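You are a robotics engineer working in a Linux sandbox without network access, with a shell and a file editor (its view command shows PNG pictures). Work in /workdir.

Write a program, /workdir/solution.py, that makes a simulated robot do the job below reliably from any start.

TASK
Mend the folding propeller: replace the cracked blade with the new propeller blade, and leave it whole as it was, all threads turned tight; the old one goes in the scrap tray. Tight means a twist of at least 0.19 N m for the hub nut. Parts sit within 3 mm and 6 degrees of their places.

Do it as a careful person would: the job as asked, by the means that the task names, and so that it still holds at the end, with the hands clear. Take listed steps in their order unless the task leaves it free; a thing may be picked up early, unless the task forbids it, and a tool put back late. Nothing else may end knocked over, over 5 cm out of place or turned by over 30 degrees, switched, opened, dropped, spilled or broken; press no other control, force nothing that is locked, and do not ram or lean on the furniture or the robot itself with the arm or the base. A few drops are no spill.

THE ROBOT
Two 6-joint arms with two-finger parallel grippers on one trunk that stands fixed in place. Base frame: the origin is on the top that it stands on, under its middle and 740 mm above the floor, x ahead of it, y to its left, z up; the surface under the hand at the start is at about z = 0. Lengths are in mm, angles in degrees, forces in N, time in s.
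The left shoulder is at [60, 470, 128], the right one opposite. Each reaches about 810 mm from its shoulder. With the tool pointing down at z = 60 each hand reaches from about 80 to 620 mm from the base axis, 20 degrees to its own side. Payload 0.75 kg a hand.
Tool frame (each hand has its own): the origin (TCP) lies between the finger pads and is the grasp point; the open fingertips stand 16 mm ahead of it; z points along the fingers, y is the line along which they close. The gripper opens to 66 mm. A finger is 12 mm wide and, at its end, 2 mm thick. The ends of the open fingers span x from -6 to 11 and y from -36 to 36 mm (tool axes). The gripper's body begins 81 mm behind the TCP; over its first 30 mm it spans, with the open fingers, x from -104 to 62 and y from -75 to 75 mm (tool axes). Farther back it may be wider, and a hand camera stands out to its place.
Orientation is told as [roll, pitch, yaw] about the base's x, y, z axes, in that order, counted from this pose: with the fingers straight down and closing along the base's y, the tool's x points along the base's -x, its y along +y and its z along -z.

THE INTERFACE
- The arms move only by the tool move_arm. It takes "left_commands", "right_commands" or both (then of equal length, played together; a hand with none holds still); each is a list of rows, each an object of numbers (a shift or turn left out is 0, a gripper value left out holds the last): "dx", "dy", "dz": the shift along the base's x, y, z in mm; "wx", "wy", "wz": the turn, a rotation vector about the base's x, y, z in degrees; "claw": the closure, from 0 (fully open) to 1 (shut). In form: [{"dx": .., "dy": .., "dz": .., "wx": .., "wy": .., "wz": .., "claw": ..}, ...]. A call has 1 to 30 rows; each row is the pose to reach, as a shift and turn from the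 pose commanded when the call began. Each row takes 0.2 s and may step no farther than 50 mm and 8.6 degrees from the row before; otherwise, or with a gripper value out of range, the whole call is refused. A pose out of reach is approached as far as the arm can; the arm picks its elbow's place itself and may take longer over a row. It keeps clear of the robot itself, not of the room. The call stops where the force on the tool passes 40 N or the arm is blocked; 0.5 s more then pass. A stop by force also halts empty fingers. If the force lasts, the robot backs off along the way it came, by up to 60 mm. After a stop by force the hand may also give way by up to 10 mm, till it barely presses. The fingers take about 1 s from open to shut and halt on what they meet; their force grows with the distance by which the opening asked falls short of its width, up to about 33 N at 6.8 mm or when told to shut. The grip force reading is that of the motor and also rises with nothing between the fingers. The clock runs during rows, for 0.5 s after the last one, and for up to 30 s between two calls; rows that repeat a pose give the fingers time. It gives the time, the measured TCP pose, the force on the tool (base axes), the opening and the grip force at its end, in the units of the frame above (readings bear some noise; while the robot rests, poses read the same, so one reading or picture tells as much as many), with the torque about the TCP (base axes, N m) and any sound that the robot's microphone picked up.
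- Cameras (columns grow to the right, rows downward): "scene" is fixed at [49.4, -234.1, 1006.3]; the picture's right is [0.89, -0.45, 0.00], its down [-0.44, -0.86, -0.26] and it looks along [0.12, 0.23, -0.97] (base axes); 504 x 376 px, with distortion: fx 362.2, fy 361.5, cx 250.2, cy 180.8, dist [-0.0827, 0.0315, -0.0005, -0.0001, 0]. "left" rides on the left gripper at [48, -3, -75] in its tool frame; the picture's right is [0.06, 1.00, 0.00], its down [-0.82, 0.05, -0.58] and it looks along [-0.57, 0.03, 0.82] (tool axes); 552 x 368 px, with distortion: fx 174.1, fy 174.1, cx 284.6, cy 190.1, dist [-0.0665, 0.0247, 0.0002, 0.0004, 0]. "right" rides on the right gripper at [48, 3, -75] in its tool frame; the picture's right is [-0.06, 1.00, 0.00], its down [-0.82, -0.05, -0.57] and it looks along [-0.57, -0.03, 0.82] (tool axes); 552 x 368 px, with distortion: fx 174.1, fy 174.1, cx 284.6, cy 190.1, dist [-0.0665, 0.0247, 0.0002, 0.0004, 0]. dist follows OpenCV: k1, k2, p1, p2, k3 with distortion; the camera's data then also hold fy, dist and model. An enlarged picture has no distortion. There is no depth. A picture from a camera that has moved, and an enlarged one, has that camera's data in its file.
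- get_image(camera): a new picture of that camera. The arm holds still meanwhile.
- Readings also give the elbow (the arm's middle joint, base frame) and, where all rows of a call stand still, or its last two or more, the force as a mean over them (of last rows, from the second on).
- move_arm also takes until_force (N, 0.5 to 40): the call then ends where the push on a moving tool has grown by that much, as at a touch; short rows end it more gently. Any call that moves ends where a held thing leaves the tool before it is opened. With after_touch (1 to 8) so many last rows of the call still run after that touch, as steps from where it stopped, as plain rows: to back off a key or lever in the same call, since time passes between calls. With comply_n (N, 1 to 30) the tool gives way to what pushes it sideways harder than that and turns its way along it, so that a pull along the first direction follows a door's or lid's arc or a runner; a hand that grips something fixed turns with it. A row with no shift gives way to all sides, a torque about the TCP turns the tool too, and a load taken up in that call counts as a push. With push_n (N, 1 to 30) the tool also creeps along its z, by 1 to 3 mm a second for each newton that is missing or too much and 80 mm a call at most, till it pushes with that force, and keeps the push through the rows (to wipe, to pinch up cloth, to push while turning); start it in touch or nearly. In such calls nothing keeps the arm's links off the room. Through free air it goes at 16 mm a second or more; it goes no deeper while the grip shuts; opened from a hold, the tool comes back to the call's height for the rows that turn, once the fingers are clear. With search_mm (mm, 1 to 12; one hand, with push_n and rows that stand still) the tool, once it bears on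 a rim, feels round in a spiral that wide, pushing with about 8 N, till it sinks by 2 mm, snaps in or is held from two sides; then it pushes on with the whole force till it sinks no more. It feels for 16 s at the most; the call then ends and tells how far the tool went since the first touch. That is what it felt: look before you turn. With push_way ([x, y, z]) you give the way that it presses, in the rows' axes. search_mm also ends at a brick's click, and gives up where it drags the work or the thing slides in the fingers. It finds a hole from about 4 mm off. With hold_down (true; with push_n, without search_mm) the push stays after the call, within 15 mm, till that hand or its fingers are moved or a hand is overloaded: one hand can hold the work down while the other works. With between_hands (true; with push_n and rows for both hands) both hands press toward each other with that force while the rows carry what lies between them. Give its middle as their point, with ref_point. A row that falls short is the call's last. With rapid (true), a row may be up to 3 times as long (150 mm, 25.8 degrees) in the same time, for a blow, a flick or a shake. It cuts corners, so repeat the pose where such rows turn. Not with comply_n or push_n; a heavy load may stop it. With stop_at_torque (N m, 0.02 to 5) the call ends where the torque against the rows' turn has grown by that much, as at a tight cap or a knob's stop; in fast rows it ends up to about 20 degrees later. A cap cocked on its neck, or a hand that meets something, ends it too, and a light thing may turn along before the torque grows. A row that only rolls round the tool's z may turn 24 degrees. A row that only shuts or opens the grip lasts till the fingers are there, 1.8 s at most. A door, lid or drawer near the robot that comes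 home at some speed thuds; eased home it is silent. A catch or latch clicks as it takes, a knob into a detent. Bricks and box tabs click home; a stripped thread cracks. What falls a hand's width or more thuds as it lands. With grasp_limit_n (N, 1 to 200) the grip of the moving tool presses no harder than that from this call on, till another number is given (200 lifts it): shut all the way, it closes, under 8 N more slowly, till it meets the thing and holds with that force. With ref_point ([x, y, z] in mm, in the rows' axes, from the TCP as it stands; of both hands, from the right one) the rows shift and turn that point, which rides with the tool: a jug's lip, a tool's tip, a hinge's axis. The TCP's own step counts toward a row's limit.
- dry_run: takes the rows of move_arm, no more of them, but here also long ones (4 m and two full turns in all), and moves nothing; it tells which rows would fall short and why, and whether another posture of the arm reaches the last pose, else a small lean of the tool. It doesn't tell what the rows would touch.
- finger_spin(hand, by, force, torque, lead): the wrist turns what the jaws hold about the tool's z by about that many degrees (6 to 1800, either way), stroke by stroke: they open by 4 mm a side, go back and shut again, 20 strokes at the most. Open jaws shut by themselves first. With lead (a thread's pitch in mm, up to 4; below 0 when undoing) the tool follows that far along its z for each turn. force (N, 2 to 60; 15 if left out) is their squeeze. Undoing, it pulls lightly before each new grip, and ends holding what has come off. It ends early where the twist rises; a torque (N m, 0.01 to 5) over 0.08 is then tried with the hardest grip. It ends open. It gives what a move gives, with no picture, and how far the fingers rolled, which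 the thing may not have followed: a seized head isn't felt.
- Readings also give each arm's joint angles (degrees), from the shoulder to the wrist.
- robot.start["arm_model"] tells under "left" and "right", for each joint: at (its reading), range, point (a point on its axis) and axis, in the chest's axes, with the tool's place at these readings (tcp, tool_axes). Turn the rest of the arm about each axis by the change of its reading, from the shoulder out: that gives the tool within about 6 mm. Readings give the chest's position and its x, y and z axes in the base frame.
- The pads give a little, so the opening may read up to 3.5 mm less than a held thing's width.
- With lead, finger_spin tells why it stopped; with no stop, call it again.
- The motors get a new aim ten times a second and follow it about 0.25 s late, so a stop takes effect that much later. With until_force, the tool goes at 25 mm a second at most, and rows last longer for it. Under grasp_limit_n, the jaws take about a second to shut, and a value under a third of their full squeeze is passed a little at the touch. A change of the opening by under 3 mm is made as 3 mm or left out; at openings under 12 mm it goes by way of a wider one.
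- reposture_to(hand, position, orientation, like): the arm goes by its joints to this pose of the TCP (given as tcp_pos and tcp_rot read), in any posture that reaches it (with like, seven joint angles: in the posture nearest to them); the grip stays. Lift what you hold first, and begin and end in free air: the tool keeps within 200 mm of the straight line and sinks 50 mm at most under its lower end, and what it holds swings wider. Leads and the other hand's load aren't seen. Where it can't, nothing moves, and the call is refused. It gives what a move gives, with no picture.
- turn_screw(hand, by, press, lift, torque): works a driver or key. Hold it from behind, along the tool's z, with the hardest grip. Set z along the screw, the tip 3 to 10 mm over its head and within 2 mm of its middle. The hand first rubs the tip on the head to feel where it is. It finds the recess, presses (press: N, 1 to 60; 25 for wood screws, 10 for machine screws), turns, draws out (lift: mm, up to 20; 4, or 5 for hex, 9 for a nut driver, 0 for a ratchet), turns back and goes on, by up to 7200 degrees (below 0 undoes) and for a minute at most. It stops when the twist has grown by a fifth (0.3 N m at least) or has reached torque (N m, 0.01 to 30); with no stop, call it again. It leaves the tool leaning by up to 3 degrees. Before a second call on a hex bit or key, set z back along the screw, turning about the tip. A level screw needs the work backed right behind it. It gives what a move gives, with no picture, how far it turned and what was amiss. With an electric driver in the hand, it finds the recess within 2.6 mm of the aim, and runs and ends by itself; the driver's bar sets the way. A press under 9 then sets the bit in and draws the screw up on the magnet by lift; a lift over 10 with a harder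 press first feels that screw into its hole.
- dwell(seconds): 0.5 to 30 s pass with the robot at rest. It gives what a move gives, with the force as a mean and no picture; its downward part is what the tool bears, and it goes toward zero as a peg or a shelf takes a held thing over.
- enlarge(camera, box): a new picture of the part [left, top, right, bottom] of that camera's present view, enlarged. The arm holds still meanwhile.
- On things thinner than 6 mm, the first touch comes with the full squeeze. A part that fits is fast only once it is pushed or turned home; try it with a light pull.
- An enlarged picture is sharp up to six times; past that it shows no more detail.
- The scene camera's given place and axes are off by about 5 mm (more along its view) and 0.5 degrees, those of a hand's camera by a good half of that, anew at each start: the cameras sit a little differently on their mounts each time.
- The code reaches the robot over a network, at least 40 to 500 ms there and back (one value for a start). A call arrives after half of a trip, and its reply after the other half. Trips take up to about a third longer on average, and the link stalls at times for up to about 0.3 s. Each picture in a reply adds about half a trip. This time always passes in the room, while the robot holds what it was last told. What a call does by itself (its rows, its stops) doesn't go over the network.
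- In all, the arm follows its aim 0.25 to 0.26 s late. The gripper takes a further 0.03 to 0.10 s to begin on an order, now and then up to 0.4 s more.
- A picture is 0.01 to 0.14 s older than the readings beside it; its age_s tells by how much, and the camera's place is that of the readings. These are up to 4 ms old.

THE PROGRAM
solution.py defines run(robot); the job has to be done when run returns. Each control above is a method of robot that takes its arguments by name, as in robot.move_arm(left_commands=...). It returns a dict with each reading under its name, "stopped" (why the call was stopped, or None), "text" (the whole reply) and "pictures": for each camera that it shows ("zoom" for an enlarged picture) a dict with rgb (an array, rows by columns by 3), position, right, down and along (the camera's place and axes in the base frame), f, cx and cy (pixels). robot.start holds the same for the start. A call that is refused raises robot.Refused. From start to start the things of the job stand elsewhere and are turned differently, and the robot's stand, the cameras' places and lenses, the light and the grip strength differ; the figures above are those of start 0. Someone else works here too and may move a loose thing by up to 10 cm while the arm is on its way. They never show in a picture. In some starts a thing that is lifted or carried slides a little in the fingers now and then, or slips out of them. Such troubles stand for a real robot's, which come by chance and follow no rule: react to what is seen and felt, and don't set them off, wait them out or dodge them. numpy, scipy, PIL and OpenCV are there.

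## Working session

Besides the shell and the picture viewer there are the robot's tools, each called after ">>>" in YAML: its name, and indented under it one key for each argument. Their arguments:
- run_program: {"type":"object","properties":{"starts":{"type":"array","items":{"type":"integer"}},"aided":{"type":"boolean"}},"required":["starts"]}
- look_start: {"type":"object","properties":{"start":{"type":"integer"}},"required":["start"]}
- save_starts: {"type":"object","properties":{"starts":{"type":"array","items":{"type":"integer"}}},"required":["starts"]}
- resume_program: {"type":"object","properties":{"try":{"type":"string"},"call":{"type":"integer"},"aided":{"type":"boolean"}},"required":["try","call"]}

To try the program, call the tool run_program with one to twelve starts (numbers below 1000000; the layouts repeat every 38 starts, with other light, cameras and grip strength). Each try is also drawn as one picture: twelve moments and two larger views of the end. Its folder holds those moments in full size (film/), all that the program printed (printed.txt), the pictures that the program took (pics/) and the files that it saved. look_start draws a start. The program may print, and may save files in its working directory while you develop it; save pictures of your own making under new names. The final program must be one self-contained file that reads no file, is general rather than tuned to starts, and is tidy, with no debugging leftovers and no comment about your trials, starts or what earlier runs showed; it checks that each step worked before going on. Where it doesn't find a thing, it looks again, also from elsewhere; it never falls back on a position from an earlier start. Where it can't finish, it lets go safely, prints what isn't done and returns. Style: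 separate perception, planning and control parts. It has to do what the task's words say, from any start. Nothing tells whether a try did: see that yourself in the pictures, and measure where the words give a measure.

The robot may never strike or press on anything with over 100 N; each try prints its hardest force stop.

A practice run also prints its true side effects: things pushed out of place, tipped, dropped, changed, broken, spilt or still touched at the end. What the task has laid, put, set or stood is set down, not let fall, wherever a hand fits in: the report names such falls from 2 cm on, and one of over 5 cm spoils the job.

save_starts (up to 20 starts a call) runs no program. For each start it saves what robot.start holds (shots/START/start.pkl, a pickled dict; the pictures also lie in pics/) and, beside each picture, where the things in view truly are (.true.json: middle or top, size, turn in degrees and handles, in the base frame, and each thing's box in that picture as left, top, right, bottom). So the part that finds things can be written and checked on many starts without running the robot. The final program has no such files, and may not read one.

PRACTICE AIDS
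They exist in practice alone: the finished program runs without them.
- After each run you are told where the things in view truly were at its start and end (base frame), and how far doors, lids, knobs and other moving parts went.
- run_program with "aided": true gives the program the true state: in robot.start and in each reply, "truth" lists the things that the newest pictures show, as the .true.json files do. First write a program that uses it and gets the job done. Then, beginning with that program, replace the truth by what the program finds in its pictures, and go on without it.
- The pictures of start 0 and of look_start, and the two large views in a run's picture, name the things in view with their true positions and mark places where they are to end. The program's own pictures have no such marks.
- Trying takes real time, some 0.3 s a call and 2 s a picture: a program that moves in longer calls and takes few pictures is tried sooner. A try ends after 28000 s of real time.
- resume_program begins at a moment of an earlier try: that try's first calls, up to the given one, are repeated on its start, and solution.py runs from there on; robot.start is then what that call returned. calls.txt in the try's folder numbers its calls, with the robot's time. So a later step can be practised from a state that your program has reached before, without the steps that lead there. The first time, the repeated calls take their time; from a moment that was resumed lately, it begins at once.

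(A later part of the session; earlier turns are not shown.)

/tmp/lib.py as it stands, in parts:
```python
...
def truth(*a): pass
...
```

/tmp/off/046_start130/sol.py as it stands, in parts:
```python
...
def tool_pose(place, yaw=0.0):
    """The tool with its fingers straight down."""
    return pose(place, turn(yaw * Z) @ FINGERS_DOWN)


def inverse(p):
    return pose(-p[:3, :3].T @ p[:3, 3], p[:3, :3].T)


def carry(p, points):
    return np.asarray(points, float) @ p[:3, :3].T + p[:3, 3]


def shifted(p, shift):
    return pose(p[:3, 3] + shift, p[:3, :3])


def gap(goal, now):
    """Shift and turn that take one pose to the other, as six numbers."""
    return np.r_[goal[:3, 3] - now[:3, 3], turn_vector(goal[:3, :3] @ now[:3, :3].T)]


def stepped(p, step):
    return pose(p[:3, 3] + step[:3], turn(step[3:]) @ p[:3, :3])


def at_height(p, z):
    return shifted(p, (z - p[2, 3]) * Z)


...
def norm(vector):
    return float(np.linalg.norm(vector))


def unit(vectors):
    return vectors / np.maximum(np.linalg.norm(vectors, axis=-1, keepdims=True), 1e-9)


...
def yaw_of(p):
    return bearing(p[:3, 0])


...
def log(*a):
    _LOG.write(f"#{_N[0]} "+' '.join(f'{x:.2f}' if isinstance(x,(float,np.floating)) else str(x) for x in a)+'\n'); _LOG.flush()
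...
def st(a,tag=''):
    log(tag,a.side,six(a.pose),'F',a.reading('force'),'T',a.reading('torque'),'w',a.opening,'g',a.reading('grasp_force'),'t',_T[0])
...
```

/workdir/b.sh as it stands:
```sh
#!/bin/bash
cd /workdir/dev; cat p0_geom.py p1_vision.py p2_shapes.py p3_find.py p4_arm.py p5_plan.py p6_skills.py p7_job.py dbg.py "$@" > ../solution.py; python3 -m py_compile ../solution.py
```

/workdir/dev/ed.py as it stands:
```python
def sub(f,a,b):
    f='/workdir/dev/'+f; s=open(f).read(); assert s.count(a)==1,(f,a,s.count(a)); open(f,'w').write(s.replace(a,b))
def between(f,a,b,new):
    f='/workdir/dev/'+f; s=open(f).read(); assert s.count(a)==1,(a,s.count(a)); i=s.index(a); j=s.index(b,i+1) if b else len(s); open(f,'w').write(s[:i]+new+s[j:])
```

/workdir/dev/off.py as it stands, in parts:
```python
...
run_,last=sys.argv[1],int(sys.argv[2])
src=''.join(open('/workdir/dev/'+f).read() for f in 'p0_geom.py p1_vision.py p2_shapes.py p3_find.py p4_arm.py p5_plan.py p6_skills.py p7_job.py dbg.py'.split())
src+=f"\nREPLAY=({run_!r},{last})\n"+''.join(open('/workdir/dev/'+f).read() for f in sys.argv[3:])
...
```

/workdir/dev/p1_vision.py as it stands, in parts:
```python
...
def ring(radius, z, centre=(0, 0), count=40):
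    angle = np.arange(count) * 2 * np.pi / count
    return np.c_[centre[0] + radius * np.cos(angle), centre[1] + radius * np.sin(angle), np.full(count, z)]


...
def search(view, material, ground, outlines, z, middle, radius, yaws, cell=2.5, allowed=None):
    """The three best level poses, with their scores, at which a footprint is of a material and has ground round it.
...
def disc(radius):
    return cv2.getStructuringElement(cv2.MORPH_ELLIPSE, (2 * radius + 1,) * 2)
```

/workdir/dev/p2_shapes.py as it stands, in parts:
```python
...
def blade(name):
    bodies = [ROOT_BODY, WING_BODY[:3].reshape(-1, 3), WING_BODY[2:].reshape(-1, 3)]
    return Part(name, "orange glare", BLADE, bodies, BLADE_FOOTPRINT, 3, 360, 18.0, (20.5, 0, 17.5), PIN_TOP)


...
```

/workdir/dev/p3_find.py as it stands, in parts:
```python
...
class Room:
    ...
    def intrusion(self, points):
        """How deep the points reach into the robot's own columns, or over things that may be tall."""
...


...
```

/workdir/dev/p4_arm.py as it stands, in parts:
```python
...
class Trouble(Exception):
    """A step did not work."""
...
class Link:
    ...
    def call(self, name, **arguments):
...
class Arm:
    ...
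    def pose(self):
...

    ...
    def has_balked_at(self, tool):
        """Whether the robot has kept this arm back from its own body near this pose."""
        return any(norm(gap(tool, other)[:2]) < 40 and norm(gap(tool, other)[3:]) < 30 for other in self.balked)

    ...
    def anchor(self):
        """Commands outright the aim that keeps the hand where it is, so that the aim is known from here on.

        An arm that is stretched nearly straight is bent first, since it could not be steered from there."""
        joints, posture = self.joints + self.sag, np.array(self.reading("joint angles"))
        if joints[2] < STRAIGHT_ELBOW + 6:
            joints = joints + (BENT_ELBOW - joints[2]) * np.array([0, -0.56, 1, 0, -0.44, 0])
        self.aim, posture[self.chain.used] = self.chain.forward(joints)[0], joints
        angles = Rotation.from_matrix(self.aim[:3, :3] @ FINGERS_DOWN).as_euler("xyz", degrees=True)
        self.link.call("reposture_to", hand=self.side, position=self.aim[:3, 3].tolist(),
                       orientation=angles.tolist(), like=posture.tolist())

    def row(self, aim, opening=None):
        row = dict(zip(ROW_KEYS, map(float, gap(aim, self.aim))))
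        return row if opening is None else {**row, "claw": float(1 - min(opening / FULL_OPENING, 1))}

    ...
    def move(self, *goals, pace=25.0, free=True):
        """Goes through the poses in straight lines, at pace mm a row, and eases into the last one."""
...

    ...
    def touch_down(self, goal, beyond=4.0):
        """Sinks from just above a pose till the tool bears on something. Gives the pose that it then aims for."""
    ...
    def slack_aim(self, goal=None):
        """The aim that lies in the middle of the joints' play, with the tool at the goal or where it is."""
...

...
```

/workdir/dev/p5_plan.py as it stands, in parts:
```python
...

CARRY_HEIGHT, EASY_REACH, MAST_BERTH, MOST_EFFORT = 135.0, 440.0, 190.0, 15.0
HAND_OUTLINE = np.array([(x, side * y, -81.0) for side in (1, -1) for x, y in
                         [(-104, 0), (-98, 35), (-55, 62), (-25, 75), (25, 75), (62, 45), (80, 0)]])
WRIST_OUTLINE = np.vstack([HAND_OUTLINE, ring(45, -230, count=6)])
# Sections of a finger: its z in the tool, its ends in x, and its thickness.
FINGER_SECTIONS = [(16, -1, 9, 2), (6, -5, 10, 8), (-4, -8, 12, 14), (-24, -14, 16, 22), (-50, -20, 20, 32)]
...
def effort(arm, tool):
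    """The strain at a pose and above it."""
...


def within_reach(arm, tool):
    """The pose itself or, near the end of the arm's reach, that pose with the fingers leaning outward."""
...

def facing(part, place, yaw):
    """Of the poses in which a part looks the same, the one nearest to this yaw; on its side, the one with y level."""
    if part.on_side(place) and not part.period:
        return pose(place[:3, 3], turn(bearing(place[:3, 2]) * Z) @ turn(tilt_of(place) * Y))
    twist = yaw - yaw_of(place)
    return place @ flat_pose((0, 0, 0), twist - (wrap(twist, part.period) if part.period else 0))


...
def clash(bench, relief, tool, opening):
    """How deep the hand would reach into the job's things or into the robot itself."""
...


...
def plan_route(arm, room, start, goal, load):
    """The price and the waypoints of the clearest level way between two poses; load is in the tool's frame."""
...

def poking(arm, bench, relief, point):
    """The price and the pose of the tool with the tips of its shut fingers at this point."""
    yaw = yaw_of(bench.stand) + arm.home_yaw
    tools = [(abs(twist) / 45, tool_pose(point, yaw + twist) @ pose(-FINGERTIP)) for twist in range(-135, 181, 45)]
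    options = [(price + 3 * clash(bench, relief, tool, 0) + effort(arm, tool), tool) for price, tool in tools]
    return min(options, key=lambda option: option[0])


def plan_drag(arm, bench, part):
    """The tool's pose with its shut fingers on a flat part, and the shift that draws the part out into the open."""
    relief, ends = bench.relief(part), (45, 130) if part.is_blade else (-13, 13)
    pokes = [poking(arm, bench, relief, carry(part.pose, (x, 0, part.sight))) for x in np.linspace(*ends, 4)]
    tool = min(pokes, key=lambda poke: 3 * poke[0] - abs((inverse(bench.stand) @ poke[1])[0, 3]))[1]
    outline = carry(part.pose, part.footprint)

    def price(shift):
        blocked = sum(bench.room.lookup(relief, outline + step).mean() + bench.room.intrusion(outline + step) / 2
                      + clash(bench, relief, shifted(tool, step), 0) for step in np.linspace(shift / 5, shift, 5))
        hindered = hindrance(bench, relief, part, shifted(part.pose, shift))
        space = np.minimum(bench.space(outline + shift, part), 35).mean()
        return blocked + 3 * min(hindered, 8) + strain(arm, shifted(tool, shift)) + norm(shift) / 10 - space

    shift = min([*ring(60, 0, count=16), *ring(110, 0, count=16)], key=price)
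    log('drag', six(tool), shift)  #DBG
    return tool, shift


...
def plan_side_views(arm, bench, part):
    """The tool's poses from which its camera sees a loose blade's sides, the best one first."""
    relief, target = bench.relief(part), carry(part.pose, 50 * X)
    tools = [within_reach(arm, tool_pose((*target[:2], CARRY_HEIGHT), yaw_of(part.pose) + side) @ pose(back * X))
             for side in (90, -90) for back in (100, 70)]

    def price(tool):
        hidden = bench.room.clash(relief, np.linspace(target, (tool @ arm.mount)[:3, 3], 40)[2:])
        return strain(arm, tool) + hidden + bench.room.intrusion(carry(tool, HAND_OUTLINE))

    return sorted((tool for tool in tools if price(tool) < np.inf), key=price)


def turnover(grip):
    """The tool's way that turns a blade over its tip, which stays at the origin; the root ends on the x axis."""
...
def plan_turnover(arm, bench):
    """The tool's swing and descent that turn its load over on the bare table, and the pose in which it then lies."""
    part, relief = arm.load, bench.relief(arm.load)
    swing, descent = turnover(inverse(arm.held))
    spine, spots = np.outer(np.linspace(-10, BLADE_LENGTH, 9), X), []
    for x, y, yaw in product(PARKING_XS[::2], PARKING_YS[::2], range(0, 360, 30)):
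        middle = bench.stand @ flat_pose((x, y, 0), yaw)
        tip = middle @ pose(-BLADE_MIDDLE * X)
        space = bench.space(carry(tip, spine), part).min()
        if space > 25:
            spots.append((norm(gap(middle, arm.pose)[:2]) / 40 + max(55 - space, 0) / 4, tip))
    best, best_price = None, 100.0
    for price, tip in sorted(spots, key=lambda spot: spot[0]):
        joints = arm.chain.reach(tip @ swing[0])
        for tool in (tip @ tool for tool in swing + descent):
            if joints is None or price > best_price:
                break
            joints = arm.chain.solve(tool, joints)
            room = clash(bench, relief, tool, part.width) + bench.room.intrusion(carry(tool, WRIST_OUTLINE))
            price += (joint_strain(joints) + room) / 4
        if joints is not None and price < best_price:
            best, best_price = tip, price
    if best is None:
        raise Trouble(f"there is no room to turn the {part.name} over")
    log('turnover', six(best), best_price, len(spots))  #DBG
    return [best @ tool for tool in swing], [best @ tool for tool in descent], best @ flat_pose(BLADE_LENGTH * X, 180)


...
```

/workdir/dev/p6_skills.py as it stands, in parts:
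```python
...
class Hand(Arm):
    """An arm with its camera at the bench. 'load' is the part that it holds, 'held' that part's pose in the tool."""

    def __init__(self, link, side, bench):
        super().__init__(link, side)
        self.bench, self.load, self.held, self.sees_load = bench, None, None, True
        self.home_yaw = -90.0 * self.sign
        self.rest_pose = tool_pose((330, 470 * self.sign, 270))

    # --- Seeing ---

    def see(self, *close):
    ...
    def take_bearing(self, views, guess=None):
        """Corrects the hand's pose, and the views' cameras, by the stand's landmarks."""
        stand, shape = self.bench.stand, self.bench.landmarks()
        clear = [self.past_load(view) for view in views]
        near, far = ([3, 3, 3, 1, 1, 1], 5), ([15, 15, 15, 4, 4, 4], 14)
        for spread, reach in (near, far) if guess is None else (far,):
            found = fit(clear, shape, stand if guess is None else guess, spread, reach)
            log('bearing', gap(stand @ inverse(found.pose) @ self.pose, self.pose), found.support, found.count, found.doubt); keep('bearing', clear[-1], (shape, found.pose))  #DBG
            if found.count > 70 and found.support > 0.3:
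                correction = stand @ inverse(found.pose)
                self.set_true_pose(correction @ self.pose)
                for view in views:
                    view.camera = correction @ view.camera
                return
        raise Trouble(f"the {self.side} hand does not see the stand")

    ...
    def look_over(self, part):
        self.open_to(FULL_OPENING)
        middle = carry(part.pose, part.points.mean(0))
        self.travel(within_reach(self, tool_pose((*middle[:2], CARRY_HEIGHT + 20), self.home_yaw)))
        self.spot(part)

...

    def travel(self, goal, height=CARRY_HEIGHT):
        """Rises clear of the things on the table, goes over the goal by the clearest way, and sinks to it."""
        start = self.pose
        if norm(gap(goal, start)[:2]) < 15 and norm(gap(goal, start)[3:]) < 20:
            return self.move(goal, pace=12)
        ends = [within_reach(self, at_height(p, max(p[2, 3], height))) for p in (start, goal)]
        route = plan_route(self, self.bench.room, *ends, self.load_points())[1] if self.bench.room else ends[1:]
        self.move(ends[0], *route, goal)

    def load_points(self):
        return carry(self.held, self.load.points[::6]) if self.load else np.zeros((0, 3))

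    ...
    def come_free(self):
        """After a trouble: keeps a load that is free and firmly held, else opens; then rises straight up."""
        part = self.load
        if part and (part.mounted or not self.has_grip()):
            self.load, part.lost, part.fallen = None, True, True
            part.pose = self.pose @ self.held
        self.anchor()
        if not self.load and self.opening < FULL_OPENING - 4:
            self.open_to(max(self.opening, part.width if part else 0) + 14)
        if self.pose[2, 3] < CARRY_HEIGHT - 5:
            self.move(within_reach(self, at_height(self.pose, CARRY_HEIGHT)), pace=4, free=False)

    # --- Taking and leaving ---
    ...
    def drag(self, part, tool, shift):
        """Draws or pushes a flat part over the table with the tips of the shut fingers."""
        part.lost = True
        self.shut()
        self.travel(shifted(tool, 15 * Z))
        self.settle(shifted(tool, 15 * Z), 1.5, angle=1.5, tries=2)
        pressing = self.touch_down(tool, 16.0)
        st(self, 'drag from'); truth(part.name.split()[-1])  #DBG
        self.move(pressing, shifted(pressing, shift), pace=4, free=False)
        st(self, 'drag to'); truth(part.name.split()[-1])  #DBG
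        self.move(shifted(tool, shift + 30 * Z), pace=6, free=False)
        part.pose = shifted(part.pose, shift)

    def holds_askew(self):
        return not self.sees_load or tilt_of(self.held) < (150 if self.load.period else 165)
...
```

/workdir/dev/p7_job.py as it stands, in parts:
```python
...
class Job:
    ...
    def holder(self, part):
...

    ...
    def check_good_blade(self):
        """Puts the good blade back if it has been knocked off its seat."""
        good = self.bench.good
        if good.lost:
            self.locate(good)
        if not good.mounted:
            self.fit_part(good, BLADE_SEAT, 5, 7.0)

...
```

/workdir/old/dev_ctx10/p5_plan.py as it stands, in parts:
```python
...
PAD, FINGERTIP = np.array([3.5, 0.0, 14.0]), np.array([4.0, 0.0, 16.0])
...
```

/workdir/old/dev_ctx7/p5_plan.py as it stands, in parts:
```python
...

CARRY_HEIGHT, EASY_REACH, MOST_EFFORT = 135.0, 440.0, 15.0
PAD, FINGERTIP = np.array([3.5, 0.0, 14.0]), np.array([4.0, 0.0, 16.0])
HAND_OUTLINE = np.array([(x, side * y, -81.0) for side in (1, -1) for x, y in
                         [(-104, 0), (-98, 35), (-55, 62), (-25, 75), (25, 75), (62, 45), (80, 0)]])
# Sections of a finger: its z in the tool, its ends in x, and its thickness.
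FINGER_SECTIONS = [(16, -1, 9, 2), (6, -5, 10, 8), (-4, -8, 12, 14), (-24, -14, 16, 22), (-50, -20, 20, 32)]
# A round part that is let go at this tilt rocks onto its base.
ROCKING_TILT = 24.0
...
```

View /workdir/runs/049_start143/film.png

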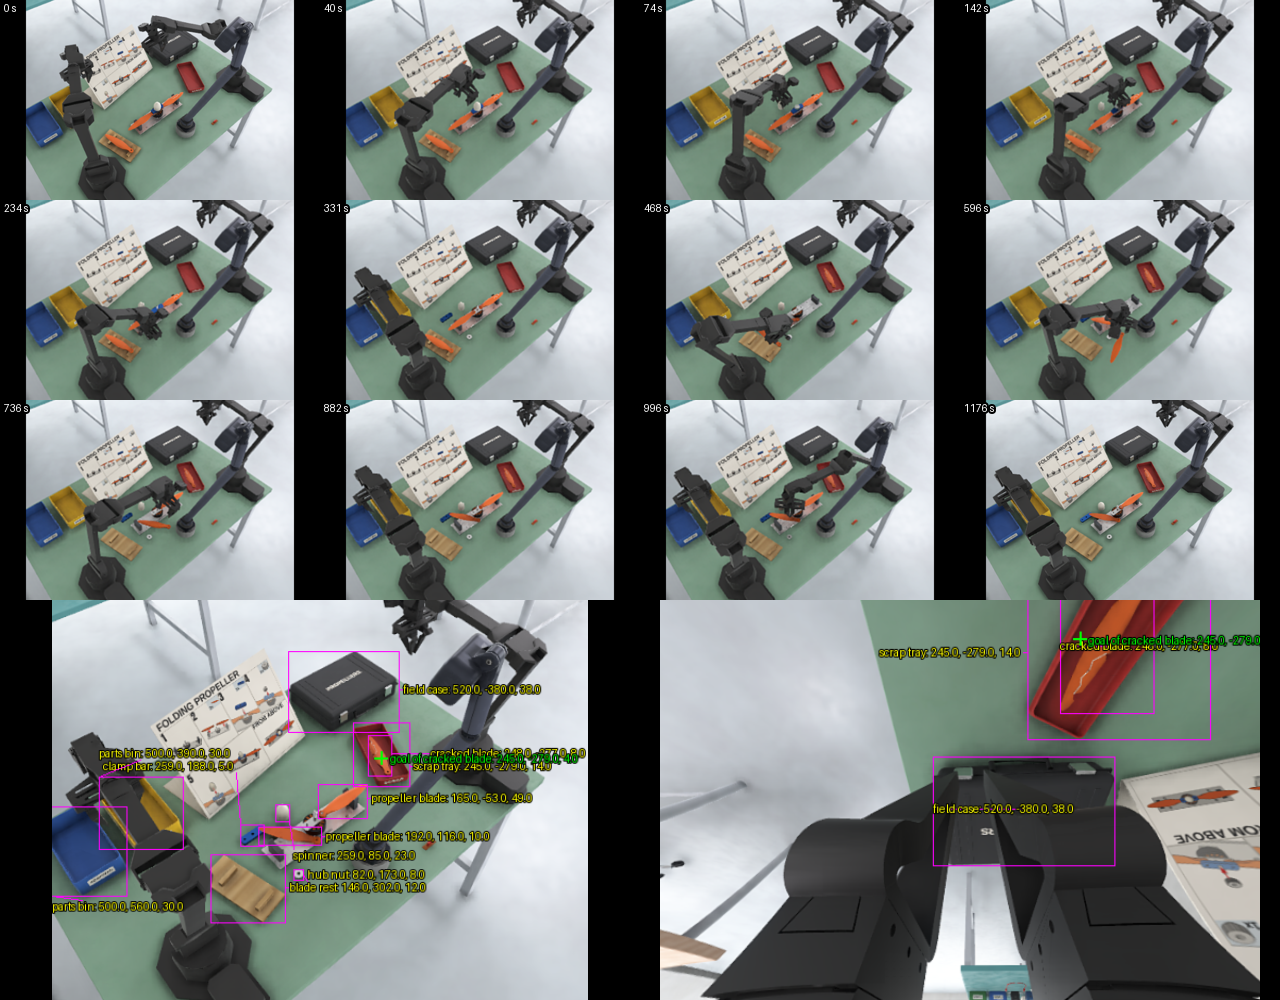

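View /workdir/runs/049_start143/v428_bearing.png

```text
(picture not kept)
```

```bash
cd /workdir; python3 - <<'E'
import re,glob
for f in sorted(glob.glob('runs/04[3-9]*/log.txt')):
    t=open(f).read()
    m=re.search(r'===== fit the new blade(.*?)===== (keep|fit the clamp)',t,re.S)
    if not m: continue
    s=m.group(1); g=re.findall(r'grip new blade (\w+) \[([^\]]*)\]',s)
    s=s[s.rfind('shut on new'):]
    b=[(float(a),int(c)) for a,c in re.findall(r'bearing \[[^\]]*\] ([\d.]+) (\d+)',s)]
    if g and b:
        v=[round(float(x)) for x in g[-1][1].split()]
        if min(c for _,c in b)<200: print(f[5:18],g[-1][0],v[4:],b[:7])
E
```

```text
049_start143/ left [0, 0] [(0.04, 25), (0.93, 544), (0.95, 538), (0.95, 534), (0.96, 538), (0.96, 538), (0.95, 530)]
```

```bash
cd /workdir/dev; grep -n "travel(.*, *[A-Z_a-z]*HEIGHT)\|height=" p6_skills.py p7_job.py | head; python3 - <<'E'
from ed import *
sub('p5_plan.py','''CARRY_HEIGHT, EASY_REACH, MAST_BERTH, MOST_EFFORT = 135.0, 440.0, 190.0, 15.0
HAND_OUTLINE = np.array([(x, side * y, -81.0) for side in (1, -1) for x, y in
                         [(-104, 0), (-98, 35), (-55, 62), (-25, 75), (25, 75), (62, 45), (80, 0)]])
WRIST_OUTLINE = np.vstack([HAND_OUTLINE, ring(45, -230, count=6)])
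''','''CARRY_HEIGHT, EASY_REACH, MOST_EFFORT = 135.0, 440.0, 15.0
# How far the hand, and a parked part, keep from the axis of the robot's mast.
MAST_CLEARANCE, MAST_BERTH = 55.0, 190.0
HAND_OUTLINE = np.array([(x, side * y, -81.0) for side in (1, -1) for x, y in
                         [(-104, 0), (-98, 35), (-55, 62), (-25, 75), (25, 75), (62, 45), (80, 0), (-20 * side, 0)]])
WRIST_OUTLINE = np.vstack([HAND_OUTLINE, HAND_OUTLINE - 45 * Z, ring(45, -230, count=6)])
''')
sub('p5_plan.py','''def facing(part, place, yaw):''','''def aloft(arm, tool):
    """The pose raised till the whole hand is above the things on the table, and drawn away from the robot's mast."""
    lowest = carry(tool, np.vstack([HAND_OUTLINE, FINGERTIP]))[:, 2].min()
    tool, away = shifted(tool, max(CARRY_HEIGHT - FINGERTIP[2] - lowest, 0) * Z), unit(tool[:3, 3] * (1, 1, 0))
    for _ in range(30):
        if np.linalg.norm(carry(tool, HAND_OUTLINE)[:, :2], axis=1).min() < MAST_CLEARANCE:
            tool = shifted(tool, 5 * away)
    return within_reach(arm, tool)


def facing(part, place, yaw):''')
between('p5_plan.py','''def poking(''','''def plan_drag(''','''def poking(arm, bench, relief, point):
    """The price and the pose of the tool with the tips of its shut fingers at this point.

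    Beside the robot's mast, the tool may lean away from it."""
    yaw, axis, options = yaw_of(bench.stand) + arm.home_yaw, unit(np.cross(Z, point)), []
    for twist, lean in product(range(-135, 181, 45), (0, 20, 35) if norm(point[:2]) < MAST_BERTH else (0,)):
        tool = stepped(tool_pose(point, yaw + twist), np.r_[0, 0, 0, lean * axis]) @ pose(-FINGERTIP)
        options.append((abs(twist) / 45 + lean / 4 + 3 * clash(bench, relief, tool, 0) + effort(arm, tool), tool))
    return min(options, key=lambda option: option[0])


''')
sub('p5_plan.py','''    swing, descent = turnover(inverse(arm.held))
''','''    swing, descent = turnover(inverse(arm.held))
    berth = cv2.dilate(relief, disc(6))
''')
sub('p5_plan.py','''            room = clash(bench, relief, tool, part.width) + bench.room.intrusion(carry(tool, WRIST_OUTLINE))
''','''            wrist = carry(tool, WRIST_OUTLINE)
            room = clash(bench, relief, tool, part.width) + bench.room.intrusion(wrist)
            room += 2 * bench.room.clash(berth, wrist - 20 * Z)
''')
sub('p4_arm.py','''        self.link.call("reposture_to", hand=self.side, position=self.aim[:3, 3].tolist(),
                       orientation=angles.tolist(), like=posture.tolist())
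''','''        try:
            self.link.call("reposture_to", hand=self.side, position=self.aim[:3, 3].tolist(),
                           orientation=angles.tolist(), like=posture.tolist())
        except Trouble:
            self.aim = self.slack_aim()
''')
between('p6_skills.py','''    def travel(''','''    def load_points(''','''    def travel(self, goal):
        """Rises clear of the things on the table, goes over the goal by the clearest way, and sinks to it."""
        start = self.pose
        if norm(gap(goal, start)[:2]) < 15 and norm(gap(goal, start)[3:]) < 20:
            return self.move(goal, pace=12)
        ends = aloft(self, start), aloft(self, goal)
        route = plan_route(self, self.bench.room, *ends, self.load_points())[1] if self.bench.room else ends[1:]
        self.move(ends[0], *route, goal)

''')
sub('p6_skills.py','''else opens; then rises straight up."""''','''else opens; then rises."""''')
sub('p6_skills.py','''        if self.pose[2, 3] < CARRY_HEIGHT - 5:
            self.move(within_reach(self, at_height(self.pose, CARRY_HEIGHT)), pace=4, free=False)
''','''        clear = aloft(self, self.pose)
        if norm(gap(clear, self.pose)[:3]) > 5:
            self.move(clear, pace=4, free=False)
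            self.anchor()
''')
sub('p6_skills.py','''self.travel(within_reach(self, tool_pose((*middle[:2], CARRY_HEIGHT + 20), self.home_yaw)))''','''self.travel(aloft(self, tool_pose((*middle[:2], CARRY_HEIGHT + 20), self.home_yaw)))''')
sub('p5_plan.py','''    tools = [within_reach(arm, tool_pose((*target[:2], CARRY_HEIGHT), yaw_of(part.pose) + side) @ pose(back * X))''','''    tools = [aloft(arm, tool_pose((*target[:2], CARRY_HEIGHT), yaw_of(part.pose) + side) @ pose(back * X))''')
sub('p7_job.py','''        good = self.bench.good
        if good.lost:
''','''        good = self.bench.good
        if good.lost and not self.holder(good):
''')
import re
s=open('p6_skills.py').read().replace('sees_load','has_view'); open('p6_skills.py','w').write(s)
sub('p6_skills.py','''        raise Trouble(f"the {self.side} hand does not see the stand")''','''        self.has_view = False
        raise Trouble(f"the {self.side} hand does not see the stand")''')
sub('p6_skills.py',''''held' that part's pose in the tool."""''',''''held' that part's pose in the tool.

    'has_view' tells whether the camera sees the load, and sees past it."""''')
E
grep -n "has_view\|take_bearing" p6_skills.py p7_job.py
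```

```text
p6_skills.py:40:            self.travel(within_reach(self, self.over_stand(x, y * self.sign, SURVEY_HEIGHT)))
p6_skills.py:160:    def travel(self, goal, height=CARRY_HEIGHT):
p6_skills.py:222:        self.travel(at_height(above, max(above[2, 3], CARRY_HEIGHT)))
p7_job.py:60:            hand.travel(hand.over_stand(0, 70 * hand.sign, SURVEY_HEIGHT))
p6_skills.py:20:    'has_view' tells whether the camera sees the load, and sees past it."""
p6_skills.py:24:        self.bench, self.load, self.held, self.has_view = bench, None, None, True
p6_skills.py:56:    def take_bearing(self, views, guess=None):
p6_skills.py:70:        self.has_view = False
p6_skills.py:88:            self.has_view = False
p6_skills.py:101:        self.take_bearing(views)
p6_skills.py:119:                self.take_bearing([view])
p6_skills.py:148:        self.take_bearing(self.see())
p6_skills.py:209:        self.load, self.held, self.has_view = part, inverse(self.pose) @ part.pose, True
p6_skills.py:228:        self.take_bearing(self.see())
p6_skills.py:293:        return not self.has_view or tilt_of(self.held) < (150 if self.load.period else 165)
p6_skills.py:305:        if self.has_view:
p7_job.py:63:            hand.take_bearing([view], bench.stand if guess is None else guess)
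p7_job.py:64:            hand.take_bearing([view])
```

```bash
cd /workdir/dev; python3 - <<'E'
from ed import *
sub('p6_skills.py','''        pressing = self.touch_down(tool, 16.0)
        st(self, 'drag from'); truth(part.name.split()[-1])  #DBG
        self.move(pressing, shifted(pressing, shift), pace=4, free=False)
''','''        try:
            pressing = self.touch_down(tool, 16.0)
            st(self, 'drag from'); truth(part.name.split()[-1])  #DBG
            self.move(pressing, shifted(pressing, shift), pace=4, free=False)
        except Trouble:
            self.balked.append(tool)
            raise
''')
sub('p4_arm.py','''"""Whether the robot has kept this arm back from its own body near this pose."""''','''"""Whether this arm has been kept back near this pose before, as from the robot's own body."""''')
E
cd ..; ./b.sh drop2.py
```

```text
(no output)
```

>>> run_program:
  starts: [142,143,157,160,162,163,164,165,166,167,168,169]
  aided: true

```text
start 142: the program ran to its end; ended at 1123 s after 597 calls; force stops 1, the hardest at 40 N; side effects: none; picture: runs/051_start142/film.png
truly, at the start (base frame, mm): propeller blade middle [263.0, 398.0, 28.0], turned -18.0 degrees; propeller blade middle [215.0, 203.0, 49.0], turned 90.0 degrees; clamp bar middle [215.0, 100.0, 57.0], turned -90.0 degrees; spinner middle [215.0, 100.0, 85.0], turned -90.0 degrees; cracked blade middle [215.0, -3.0, 49.0], turned -90.0 degrees; scrap tray top [195.0, -254.0, 4.0], turned -64.0 degrees; field case middle [570.0, -330.0, 38.0], turned -90.0 degrees; blade rest middle [261.0, 399.0, 12.0], turned -108.0 degrees; parts bin middle [550.0, 440.0, 30.0], turned -90.0 degrees; leaflet middle [403.0, 84.0, 133.0], turned -85.0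 degrees; scrap tray middle [195.0, -254.0, 14.0], turned -64.0 degrees; parts bin middle [550.0, 610.0, 30.0], turned -90.0 degrees
truly, at the end (base frame, mm): propeller blade middle [215.0, -2.0, 49.0], turned -90.0 degrees; propeller blade middle [215.0, 203.0, 49.0], turned 90.0 degrees; clamp bar middle [216.0, 100.0, 57.0], turned -90.0 degrees; spinner middle [215.0, 100.0, 85.0], turned -90.0 degrees; cracked blade middle [188.0, -245.0, 8.0], turned -154.0 degrees; scrap tray top [195.0, -254.0, 4.0], turned -64.0 degrees; blade rest middle [261.0, 399.0, 12.0], turned -108.0 degrees; parts bin middle [550.0, 440.0, 30.0], turned -90.0 degrees; field case middle [570.0, -330.0, 38.0], turned -90.0 degrees; scrap tray middle [195.0, -254.0, 14.0], turned -64.0 degrees; leaflet middle [410.0, 83.0, 133.0], turned -86.0 degrees
drops [('cracked blade', 1, 'carry', 0.32), ('new blade', 1, 'carry', 0.66)]
Could not put the cracked blade in the scrap tray: the held thing left the tool.
Could not put the cracked blade in the scrap tray: the right arm did not get there: stopped in row 1 (right hand): the force on the tool passed its limit at 40 N (the readings are from after the stop); the commanded pose is now the measured one.
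Could not put the cracked blade in the scrap tray: the right hand cannot reach [199.  50.  66.].
Could not fit the new blade: the held thing left the tool.
The propeller is mended.

start 143: the program ran to its end; ended at 1204 s after 700 calls; force stops 0; side effects: none; picture: runs/051_start143/film.png
truly, at the start (base frame, mm): propeller blade middle [146.0, 313.0, 28.0], turned 16.0 degrees; propeller blade middle [165.0, 153.0, 49.0], turned 90.0 degrees; clamp bar middle [165.0, 50.0, 57.0], turned -90.0 degrees; spinner middle [165.0, 50.0, 85.0], turned -90.0 degrees; cracked blade middle [165.0, -53.0, 49.0], turned -90.0 degrees; scrap tray top [245.0, -279.0, 4.0], turned -115.0 degrees; parts bin middle [500.0, 390.0, 30.0], turned -90.0 degrees; leaflet middle [514.0, 61.0, 133.0], turned -79.0 degrees; scrap tray middle [245.0, -279.0, 14.0], turned -115.0 degrees; parts bin middle [500.0, 560.0, 30.0], turned -90.0 degrees; blade rest middle [145.0, 313.0, 12.0], turned -74.0 degrees; field case middle [520.0, -380.0, 38.0], turned -90.0 degrees
truly, at the end (base frame, mm): propeller blade middle [165.0, -53.0, 49.0], turned -90.0 degrees; propeller blade middle [165.0, 152.0, 49.0], turned 90.0 degrees; clamp bar middle [165.0, 50.0, 57.0], turned -90.0 degrees; spinner middle [165.0, 50.0, 85.0], turned -90.0 degrees; cracked blade middle [249.0, -277.0, 8.0], turned -25.0 degrees; scrap tray top [245.0, -279.0, 4.0], turned -115.0 degrees; field case middle [520.0, -380.0, 38.0], turned -90.0 degrees; parts bin middle [500.0, 390.0, 30.0], turned -90.0 degrees; parts bin middle [500.0, 560.0, 30.0], turned -90.0 degrees; scrap tray middle [245.0, -279.0, 14.0], turned -115.0 degrees; blade rest middle [145.0, 313.0,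 12.0], turned -74.0 degrees
drops [('new blade', 1, 'carry', 0.32), ('clamp bar', 1, 'carry', 0.98)]
Could not take the clamp bar off: the held thing left the tool.
Could not fit the new blade: the held thing left the tool.
The propeller is mended.

start 157: the program ran to its end; ended at 1020 s after 586 calls; force stops 0; side effects: none; picture: runs/051_start157/film.png
truly, at the start (base frame, mm): propeller blade middle [123.0, 297.0, 28.0], turned 9.0 degrees; propeller blade middle [165.0, 103.0, 49.0], turned 90.0 degrees; clamp bar middle [165.0, 0.0, 57.0], turned -90.0 degrees; spinner middle [165.0, 0.0, 85.0], turned -90.0 degrees; cracked blade middle [165.0, -103.0, 49.0], turned -90.0 degrees; leaflet middle [446.0, -9.0, 133.0], turned -88.0 degrees; blade rest middle [121.0, 297.0, 12.0], turned -81.0 degrees; parts bin middle [500.0, 340.0, 30.0], turned -90.0 degrees; scrap tray middle [144.0, -268.0, 14.0], turned -120.0 degrees; field case middle [520.0, -430.0, 38.0], turned -90.0 degrees
truly, at the end (base frame, mm): propeller blade middle [165.0, -103.0, 49.0], turned -90.0 degrees; propeller blade middle [165.0, 103.0, 49.0], turned 90.0 degrees; clamp bar middle [165.0, 1.0, 57.0], turned 89.0 degrees; spinner middle [165.0, 0.0, 85.0], turned -90.0 degrees; cracked blade middle [144.0, -271.0, 8.0], turned -31.0 degrees; scrap tray top [144.0, -268.0, 4.0], turned -120.0 degrees; parts bin middle [500.0, 510.0, 30.0], turned -90.0 degrees; field case middle [520.0, -430.0, 38.0], turned -90.0 degrees; parts bin middle [500.0, 340.0, 30.0], turned -90.0 degrees; scrap tray middle [144.0, -268.0, 14.0], turned -120.0 degrees; blade rest middle [121.0, 297.0, 12.0], turned -81.0 degrees
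drops [('new blade', 1, 'carry', 0.71), ('clamp bar', 1, 'carry', 0.19)]
Could not take the clamp bar off: the held thing left the tool.
Could not take the clamp bar off: the left arm did not get there: out of reach.
Could not fit the new blade: the held thing left the tool.
The propeller is mended.

start 160: the program ran to its end; ended at 706 s after 551 calls; force stops 0; side effects: none; picture: runs/051_start160/film.png
truly, at the start (base frame, mm): propeller blade middle [102.0, 305.0, 28.0], turned 17.0 degrees; propeller blade middle [115.0, 103.0, 49.0], turned 90.0 degrees; clamp bar middle [115.0, 0.0, 57.0], turned -90.0 degrees; spinner middle [115.0, 0.0, 85.0], turned -90.0 degrees; cracked blade middle [115.0, -103.0, 49.0], turned -90.0 degrees; scrap tray top [231.0, 6.0, 4.0], turned -167.0 degrees; field case middle [470.0, -430.0, 38.0], turned -90.0 degrees; parts bin middle [450.0, 510.0, 30.0], turned -90.0 degrees; parts bin middle [450.0, 340.0, 30.0], turned -90.0 degrees; blade rest middle [101.0, 304.0, 12.0], turned -73.0 degrees
truly, at the end (base frame, mm): propeller blade middle [115.0, -103.0, 49.0], turned -90.0 degrees; propeller blade middle [115.0, 102.0, 49.0], turned 90.0 degrees; clamp bar middle [115.0, 0.0, 57.0], turned 90.0 degrees; spinner middle [115.0, 0.0, 85.0], turned -89.0 degrees; cracked blade middle [292.0, 35.0, 8.0], turned -91.0 degrees; scrap tray top [295.0, 40.0, 4.0], turned 179.0 degrees; field case middle [470.0, -430.0, 38.0], turned -90.0 degrees; parts bin middle [450.0, 510.0, 30.0], turned -90.0 degrees; parts bin middle [450.0, 340.0, 30.0], turned -90.0 degrees; blade rest middle [101.0, 304.0, 12.0], turned -73.0 degrees
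drops [('new blade', 1, 'carry', 0.65), ('clamp bar', 1, 'carry', 0.18)]
Could not take the clamp bar off: the held thing left the tool.
Could not fit the new blade: the held thing left the tool.
The propeller is mended.

start 162: the program ran to its end; ended at 899 s after 581 calls; force stops 0; side effects: none; picture: runs/051_start162/film.png
truly, at the start (base frame, mm): propeller blade middle [193.0, 237.0, 28.0], turned -7.0 degrees; propeller blade middle [215.0, 53.0, 49.0], turned 90.0 degrees; clamp bar middle [215.0, -50.0, 57.0], turned -90.0 degrees; spinner middle [215.0, -50.0, 85.0], turned -90.0 degrees; cracked blade middle [215.0, -153.0, 49.0], turned -90.0 degrees; scrap tray top [301.0, -392.0, 4.0], turned -79.0 degrees; leaflet middle [433.0, -45.0, 133.0], turned -94.0 degrees; scrap tray middle [301.0, -392.0, 14.0], turned -79.0 degrees; blade rest middle [191.0, 237.0, 12.0], turned -97.0 degrees; parts bin middle [550.0, 290.0, 30.0], turned -90.0 degrees; field case middle [570.0, -480.0, 38.0], turned -90.0 degrees; copper link middle [-20.0, -250.0, 8.0], turned -90.0 degrees
truly, at the end (base frame, mm): propeller blade middle [215.0, -153.0, 49.0], turned -90.0 degrees; propeller blade middle [215.0, 53.0, 49.0], turned 90.0 degrees; clamp bar middle [216.0, -50.0, 57.0], turned -90.0 degrees; spinner middle [215.0, -50.0, 85.0], turned -90.0 degrees; cracked blade middle [298.0, -389.0, 8.0], turned -170.0 degrees; scrap tray top [301.0, -392.0, 4.0], turned -79.0 degrees; scrap tray middle [301.0, -392.0, 14.0], turned -79.0 degrees; parts bin middle [550.0, 460.0, 30.0], turned -90.0 degrees; field case middle [570.0, -480.0, 38.0], turned -90.0 degrees; parts bin middle [550.0, 290.0, 30.0], turned -90.0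 degrees; blade rest middle [191.0, 237.0, 12.0], turned -97.0 degrees
drops [('new blade', 1, 'carry', 0.63), ('clamp bar', 1, 'carry', 0.7)]
Could not take the clamp bar off: the held thing left the tool.
Could not fit the new blade: the held thing left the tool.
The propeller is mended.

start 163: the program ran to its end; ended at 1238 s after 735 calls; force stops 1, the hardest at 40 N; side effects: none; picture: runs/051_start163/film.png
truly, at the start (base frame, mm): propeller blade middle [132.0, 295.0, 28.0], turned -5.0 degrees; propeller blade middle [165.0, 103.0, 49.0], turned 90.0 degrees; clamp bar middle [165.0, 0.0, 57.0], turned -90.0 degrees; spinner middle [165.0, 0.0, 85.0], turned -90.0 degrees; cracked blade middle [165.0, -103.0, 49.0], turned -90.0 degrees; scrap tray top [189.0, -308.0, 4.0], turned -94.0 degrees; leaflet middle [438.0, -3.0, 133.0], turned -102.0 degrees; scrap tray middle [189.0, -308.0, 14.0], turned -94.0 degrees; blade rest middle [131.0, 295.0, 12.0], turned -95.0 degrees; parts bin middle [500.0, 340.0, 30.0], turned -90.0 degrees; field case middle [520.0, -430.0, 38.0], turned -90.0 degrees
truly, at the end (base frame, mm): propeller blade middle [165.0, -103.0, 49.0], turned -90.0 degrees; propeller blade middle [165.0, 102.0, 49.0], turned 90.0 degrees; clamp bar middle [165.0, 0.0, 57.0], turned -90.0 degrees; spinner middle [165.0, 0.0, 85.0], turned -90.0 degrees; cracked blade middle [189.0, -306.0, 8.0], turned 176.0 degrees; scrap tray top [189.0, -307.0, 4.0], turned -94.0 degrees; field case middle [520.0, -430.0, 38.0], turned -90.0 degrees; parts bin middle [500.0, 510.0, 30.0], turned -90.0 degrees; scrap tray middle [189.0, -307.0, 14.0], turned -94.0 degrees; parts bin middle [500.0, 340.0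, 30.0], turned -90.0 degrees; blade rest middle [134.0, 301.0, 12.0], turned -95.0 degrees
drops [('new blade', 1, 'carry', 0.09), ('clamp bar', 2, 'carry', 0.39)]
Could not fit the new blade: the held thing left the tool.
Could not fit the new blade: the left arm did not get there: stopped in row 10 (left hand): the held thing left the tool; the commanded pose is now the measured one.
Could not fit the new blade: the new blade is not in the fingers.
Could not fit the new blade: the left arm did not get there: stopped in row 5 (left hand): the force on the tool passed its limit at 40 N (the readings are from after the stop); the commanded pose is now the measured one.
Could not fit the new blade: the left arm did not get there: stopped in row 10 (left hand): the held thing left the tool; the commanded pose is now the measured one.
Could not fit the clamp bar: the held thing left the tool.
The propeller is mended.

start 164: the program ran to its end; ended at 813 s after 629 calls; force stops 0; side effects: none; picture: runs/051_start164/film.png
truly, at the start (base frame, mm): propeller blade middle [305.0, 370.0, 28.0], turned -11.0 degrees; propeller blade middle [215.0, 153.0, 49.0], turned 90.0 degrees; clamp bar middle [215.0, 50.0, 57.0], turned -90.0 degrees; spinner middle [215.0, 50.0, 85.0], turned -90.0 degrees; cracked blade middle [215.0, -53.0, 49.0], turned -90.0 degrees; scrap tray top [178.0, -285.0, 4.0], turned -94.0 degrees; leaflet middle [468.0, 54.0, 133.0], turned -82.0 degrees; blade rest middle [303.0, 370.0, 12.0], turned -101.0 degrees; parts bin middle [550.0, 390.0, 30.0], turned -90.0 degrees; scrap tray middle [178.0, -285.0, 14.0], turned -94.0 degrees; field case middle [570.0, -380.0, 38.0], turned -90.0 degrees; parts bin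 middle [550.0, 560.0, 30.0], turned -90.0 degrees; copper link middle [-20.0, -150.0, 8.0], turned -90.0 degrees
truly, at the end (base frame, mm): propeller blade middle [215.0, -53.0, 49.0], turned -90.0 degrees; propeller blade middle [215.0, 153.0, 49.0], turned 90.0 degrees; clamp bar middle [215.0, 50.0, 57.0], turned -91.0 degrees; spinner middle [215.0, 50.0, 85.0], turned -90.0 degrees; cracked blade middle [176.0, -282.0, 8.0], turned 176.0 degrees; scrap tray top [178.0, -285.0, 4.0], turned -94.0 degrees; blade rest middle [303.0, 370.0, 12.0], turned -101.0 degrees; parts bin middle [550.0, 390.0, 30.0], turned -90.0 degrees; parts bin middle [550.0, 560.0, 30.0], turned -90.0 degrees; scrap tray middle [178.0, -285.0, 14.0], turned -94.0 degrees; field case middle [570.0, -380.0, 38.0], turned -90.0 degrees
drops [('clamp bar', 2, 'carry', 0.35), ('new blade', 1, 'carry', 0.57)]
Could not fit the new blade: the held thing left the tool.
Could not fit the clamp bar: the held thing left the tool.
The propeller is mended.

start 165: the program ran to its end; ended at 842 s after 544 calls; force stops 0; side effects: none; picture: runs/051_start165/film.png
truly, at the start (base frame, mm): propeller blade middle [254.0, 292.0, 28.0], turned -9.0 degrees; propeller blade middle [165.0, 103.0, 49.0], turned 90.0 degrees; clamp bar middle [165.0, 0.0, 57.0], turned -90.0 degrees; spinner middle [165.0, 0.0, 85.0], turned -90.0 degrees; cracked blade middle [165.0, -103.0, 49.0], turned -90.0 degrees; scrap tray top [174.0, -297.0, 4.0], turned -128.0 degrees; leaflet middle [521.0, 35.0, 133.0], turned -92.0 degrees; blade rest middle [252.0, 293.0, 12.0], turned -99.0 degrees; scrap tray middle [174.0, -297.0, 14.0], turned -128.0 degrees; parts bin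 middle [500.0, 340.0, 30.0], turned -90.0 degrees; field case middle [520.0, -430.0, 38.0], turned -90.0 degrees
truly, at the end (base frame, mm): propeller blade middle [165.0, -103.0, 49.0], turned -90.0 degrees; propeller blade middle [165.0, 103.0, 49.0], turned 90.0 degrees; clamp bar middle [166.0, 0.0, 57.0], turned -90.0 degrees; spinner middle [165.0, 0.0, 85.0], turned -90.0 degrees; cracked blade middle [174.0, -298.0, 6.0], turned -37.0 degrees; scrap tray top [174.0, -297.0, 4.0], turned -128.0 degrees; parts bin middle [500.0, 510.0, 30.0], turned -90.0 degrees; field case middle [520.0, -430.0, 38.0], turned -90.0 degrees; parts bin middle [500.0, 340.0, 30.0], turned -90.0 degrees; blade rest middle [252.0, 293.0, 12.0], turned -99.0 degrees; scrap tray middle [174.0, -297.0, 14.0], turned -128.0 degrees
drops [('clamp bar', 2, 'carry', 0.1), ('cracked blade', 1, 'carry', 0.63)]
Could not put the cracked blade in the scrap tray: the held thing left the tool.
Could not fit the clamp bar: the held thing left the tool.
The propeller is mended.

start 166: the program ran to its end; ended at 899 s after 547 calls; force stops 0; side effects: none; picture: runs/051_start166/film.png
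truly, at the start (base frame, mm): propeller blade middle [152.0, 262.0, 28.0], turned -22.0 degrees; propeller blade middle [165.0, 103.0, 49.0], turned 90.0 degrees; clamp bar middle [165.0, 0.0, 57.0], turned -90.0 degrees; spinner middle [165.0, 0.0, 85.0], turned -90.0 degrees; cracked blade middle [165.0, -103.0, 49.0], turned -90.0 degrees; scrap tray top [132.0, -268.0, 4.0], turned -86.0 degrees; leaflet middle [409.0, 14.0, 133.0], turned -92.0 degrees; blade rest middle [151.0, 263.0, 12.0], turned -112.0 degrees; scrap tray middle [132.0, -268.0, 14.0], turned -86.0 degrees; parts bin middle [500.0, 340.0, 30.0], turned -90.0 degrees; field case middle [520.0, -430.0, 38.0], turned -90.0 degrees
truly, at the end (base frame, mm): propeller blade middle [165.0, -103.0, 49.0], turned -90.0 degrees; propeller blade middle [165.0, 103.0, 49.0], turned 90.0 degrees; clamp bar middle [166.0, -1.0, 57.0], turned -90.0 degrees; spinner middle [165.0, 0.0, 85.0], turned -91.0 degrees; cracked blade middle [131.0, -265.0, 8.0], turned -175.0 degrees; scrap tray top [132.0, -268.0, 4.0], turned -86.0 degrees; field case middle [520.0, -430.0, 38.0], turned -90.0 degrees; parts bin middle [500.0, 510.0, 30.0], turned -90.0 degrees; parts bin middle [500.0, 340.0, 30.0], turned -90.0 degrees; scrap tray middle [132.0, -268.0, 14.0], turned -86.0 degrees; blade rest middle [151.0, 263.0, 12.0], turned -112.0 degrees
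drops [('clamp bar', 1, 'carry', 0.24), ('cracked blade', 1, 'carry', 0.75)]
Could not take the clamp bar off: the held thing left the tool.
Could not put the cracked blade in the scrap tray: the held thing left the tool.
The propeller is mended.

start 167: the program ran to its end; ended at 716 s after 553 calls; force stops 0; side effects: none; picture: runs/051_start167/film.png
truly, at the start (base frame, mm): propeller blade middle [193.0, 238.0, 28.0], turned 4.0 degrees; propeller blade middle [215.0, 103.0, 49.0], turned 90.0 degrees; clamp bar middle [215.0, 0.0, 57.0], turned -90.0 degrees; spinner middle [215.0, 0.0, 85.0], turned -90.0 degrees; cracked blade middle [215.0, -103.0, 49.0], turned -90.0 degrees; scrap tray top [262.0, -284.0, 4.0], turned -104.0 degrees; blade rest middle [192.0, 238.0, 12.0], turned -86.0 degrees; scrap tray middle [262.0, -284.0, 14.0], turned -104.0 degrees; leaflet middle [573.0, 5.0, 133.0], turned -98.0 degrees; parts bin middle [550.0, 340.0, 30.0], turned -90.0 degrees; copper link middle [-20.0, -200.0, 8.0], turned -90.0 degrees; field case middle [570.0, -430.0, 38.0], turned -90.0 degrees
truly, at the end (base frame, mm): propeller blade middle [215.0, -102.0, 49.0], turned -90.0 degrees; propeller blade middle [215.0, 103.0, 49.0], turned 90.0 degrees; clamp bar middle [215.0, 0.0, 57.0], turned -90.0 degrees; spinner middle [215.0, 0.0, 85.0], turned -90.0 degrees; cracked blade middle [262.0, -282.0, 8.0], turned -14.0 degrees; scrap tray top [262.0, -284.0, 4.0], turned -104.0 degrees; scrap tray middle [262.0, -284.0, 14.0], turned -104.0 degrees; parts bin middle [550.0, 510.0, 30.0], turned -90.0 degrees; field case middle [570.0, -430.0, 38.0], turned -90.0 degrees; parts bin middle [550.0, 340.0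, 30.0], turned -90.0 degrees; blade rest middle [192.0, 238.0, 12.0], turned -86.0 degrees
drops [('clamp bar', 2, 'carry', 0.36), ('new blade', 1, 'carry', 0.39)]
Could not fit the new blade: the held thing left the tool.
Could not fit the clamp bar: the held thing left the tool.
The propeller is mended.

start 168: the program ran to its end; ended at 812 s after 536 calls; force stops 0; side effects: none; picture: runs/051_start168/film.png
truly, at the start (base frame, mm): propeller blade middle [241.0, 269.0, 28.0], turned 22.0 degrees; propeller blade middle [215.0, 103.0, 49.0], turned 90.0 degrees; clamp bar middle [215.0, 0.0, 57.0], turned -90.0 degrees; spinner middle [215.0, 0.0, 85.0], turned -90.0 degrees; cracked blade middle [215.0, -103.0, 49.0], turned -90.0 degrees; scrap tray top [171.0, -297.0, 4.0], turned -118.0 degrees; blade rest middle [239.0, 268.0, 12.0], turned -68.0 degrees; leaflet middle [547.0, 22.0, 133.0], turned -86.0 degrees; scrap tray middle [171.0, -297.0, 14.0], turned -118.0 degrees; parts bin middle [550.0, 340.0, 30.0], turned -90.0 degrees; copper link middle [-20.0, -200.0, 8.0], turned -90.0 degrees; field case middle [570.0, -430.0, 38.0], turned -90.0 degrees
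truly, at the end (base frame, mm): propeller blade middle [215.0, -103.0, 49.0], turned -90.0 degrees; propeller blade middle [215.0, 102.0, 49.0], turned 90.0 degrees; clamp bar middle [216.0, 0.0, 57.0], turned -90.0 degrees; spinner middle [215.0, 0.0, 85.0], turned -85.0 degrees; cracked blade middle [170.0, -297.0, 8.0], turned 153.0 degrees; scrap tray top [171.0, -297.0, 4.0], turned -118.0 degrees; parts bin middle [550.0, 510.0, 30.0], turned -90.0 degrees; field case middle [570.0, -430.0, 38.0], turned -90.0 degrees; blade rest middle [239.0, 268.0, 12.0], turned -68.0 degrees; scrap tray middle [171.0, -297.0, 14.0], turned -118.0 degrees; parts bin middle [550.0, 340.0, 30.0], turned -90.0 degrees
drops [('new blade', 1, 'carry', 0.59), ('clamp bar', 1, 'carry', 0.71)]
Could not take the clamp bar off: the held thing left the tool.
Could not fit the new blade: the held thing left the tool.
The propeller is mended.

start 169: the program ran to its end; ended at 685 s after 546 calls; force stops 0; side effects: none; picture: runs/051_start169/film.png
truly, at the start (base frame, mm): propeller blade middle [243.0, 364.0, 28.0], turned 37.0 degrees; propeller blade middle [215.0, 153.0, 49.0], turned 90.0 degrees; clamp bar middle [215.0, 50.0, 57.0], turned -90.0 degrees; spinner middle [215.0, 50.0, 85.0], turned -90.0 degrees; cracked blade middle [215.0, -53.0, 49.0], turned -90.0 degrees; scrap tray top [203.0, -288.0, 4.0], turned -123.0 degrees; leaflet middle [560.0, 15.0, 133.0], turned -97.0 degrees; blade rest middle [241.0, 363.0, 12.0], turned -53.0 degrees; parts bin middle [550.0, 390.0, 30.0], turned -90.0 degrees; scrap tray middle [203.0, -288.0, 14.0], turned -123.0 degrees; field case middle [570.0, -380.0, 38.0], turned -90.0 degrees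; copper link middle [-20.0, -150.0, 8.0], turned -90.0 degrees; parts bin middle [550.0, 560.0, 30.0], turned -90.0 degrees
truly, at the end (base frame, mm): propeller blade middle [215.0, -52.0, 49.0], turned -90.0 degrees; propeller blade middle [215.0, 153.0, 49.0], turned 90.0 degrees; clamp bar middle [215.0, 50.0, 57.0], turned -90.0 degrees; spinner middle [215.0, 50.0, 85.0], turned -76.0 degrees; cracked blade middle [202.0, -290.0, 8.0], turned -33.0 degrees; scrap tray top [203.0, -288.0, 4.0], turned -123.0 degrees; blade rest middle [241.0, 363.0, 12.0], turned -53.0 degrees; scrap tray middle [203.0, -288.0, 14.0], turned -123.0 degrees; parts bin middle [550.0, 390.0, 30.0], turned -90.0 degrees; field case middle [570.0, -380.0, 38.0], turned -90.0 degrees; parts bin middle [550.0, 560.0, 30.0], turned -90.0 degrees
drops [('clamp bar', 1, 'carry', 0.72), ('new blade', 1, 'carry', 0.34)]
Could not take the clamp bar off: the held thing left the tool.
Could not fit the new blade: the held thing left the tool.
The propeller is mended.
```

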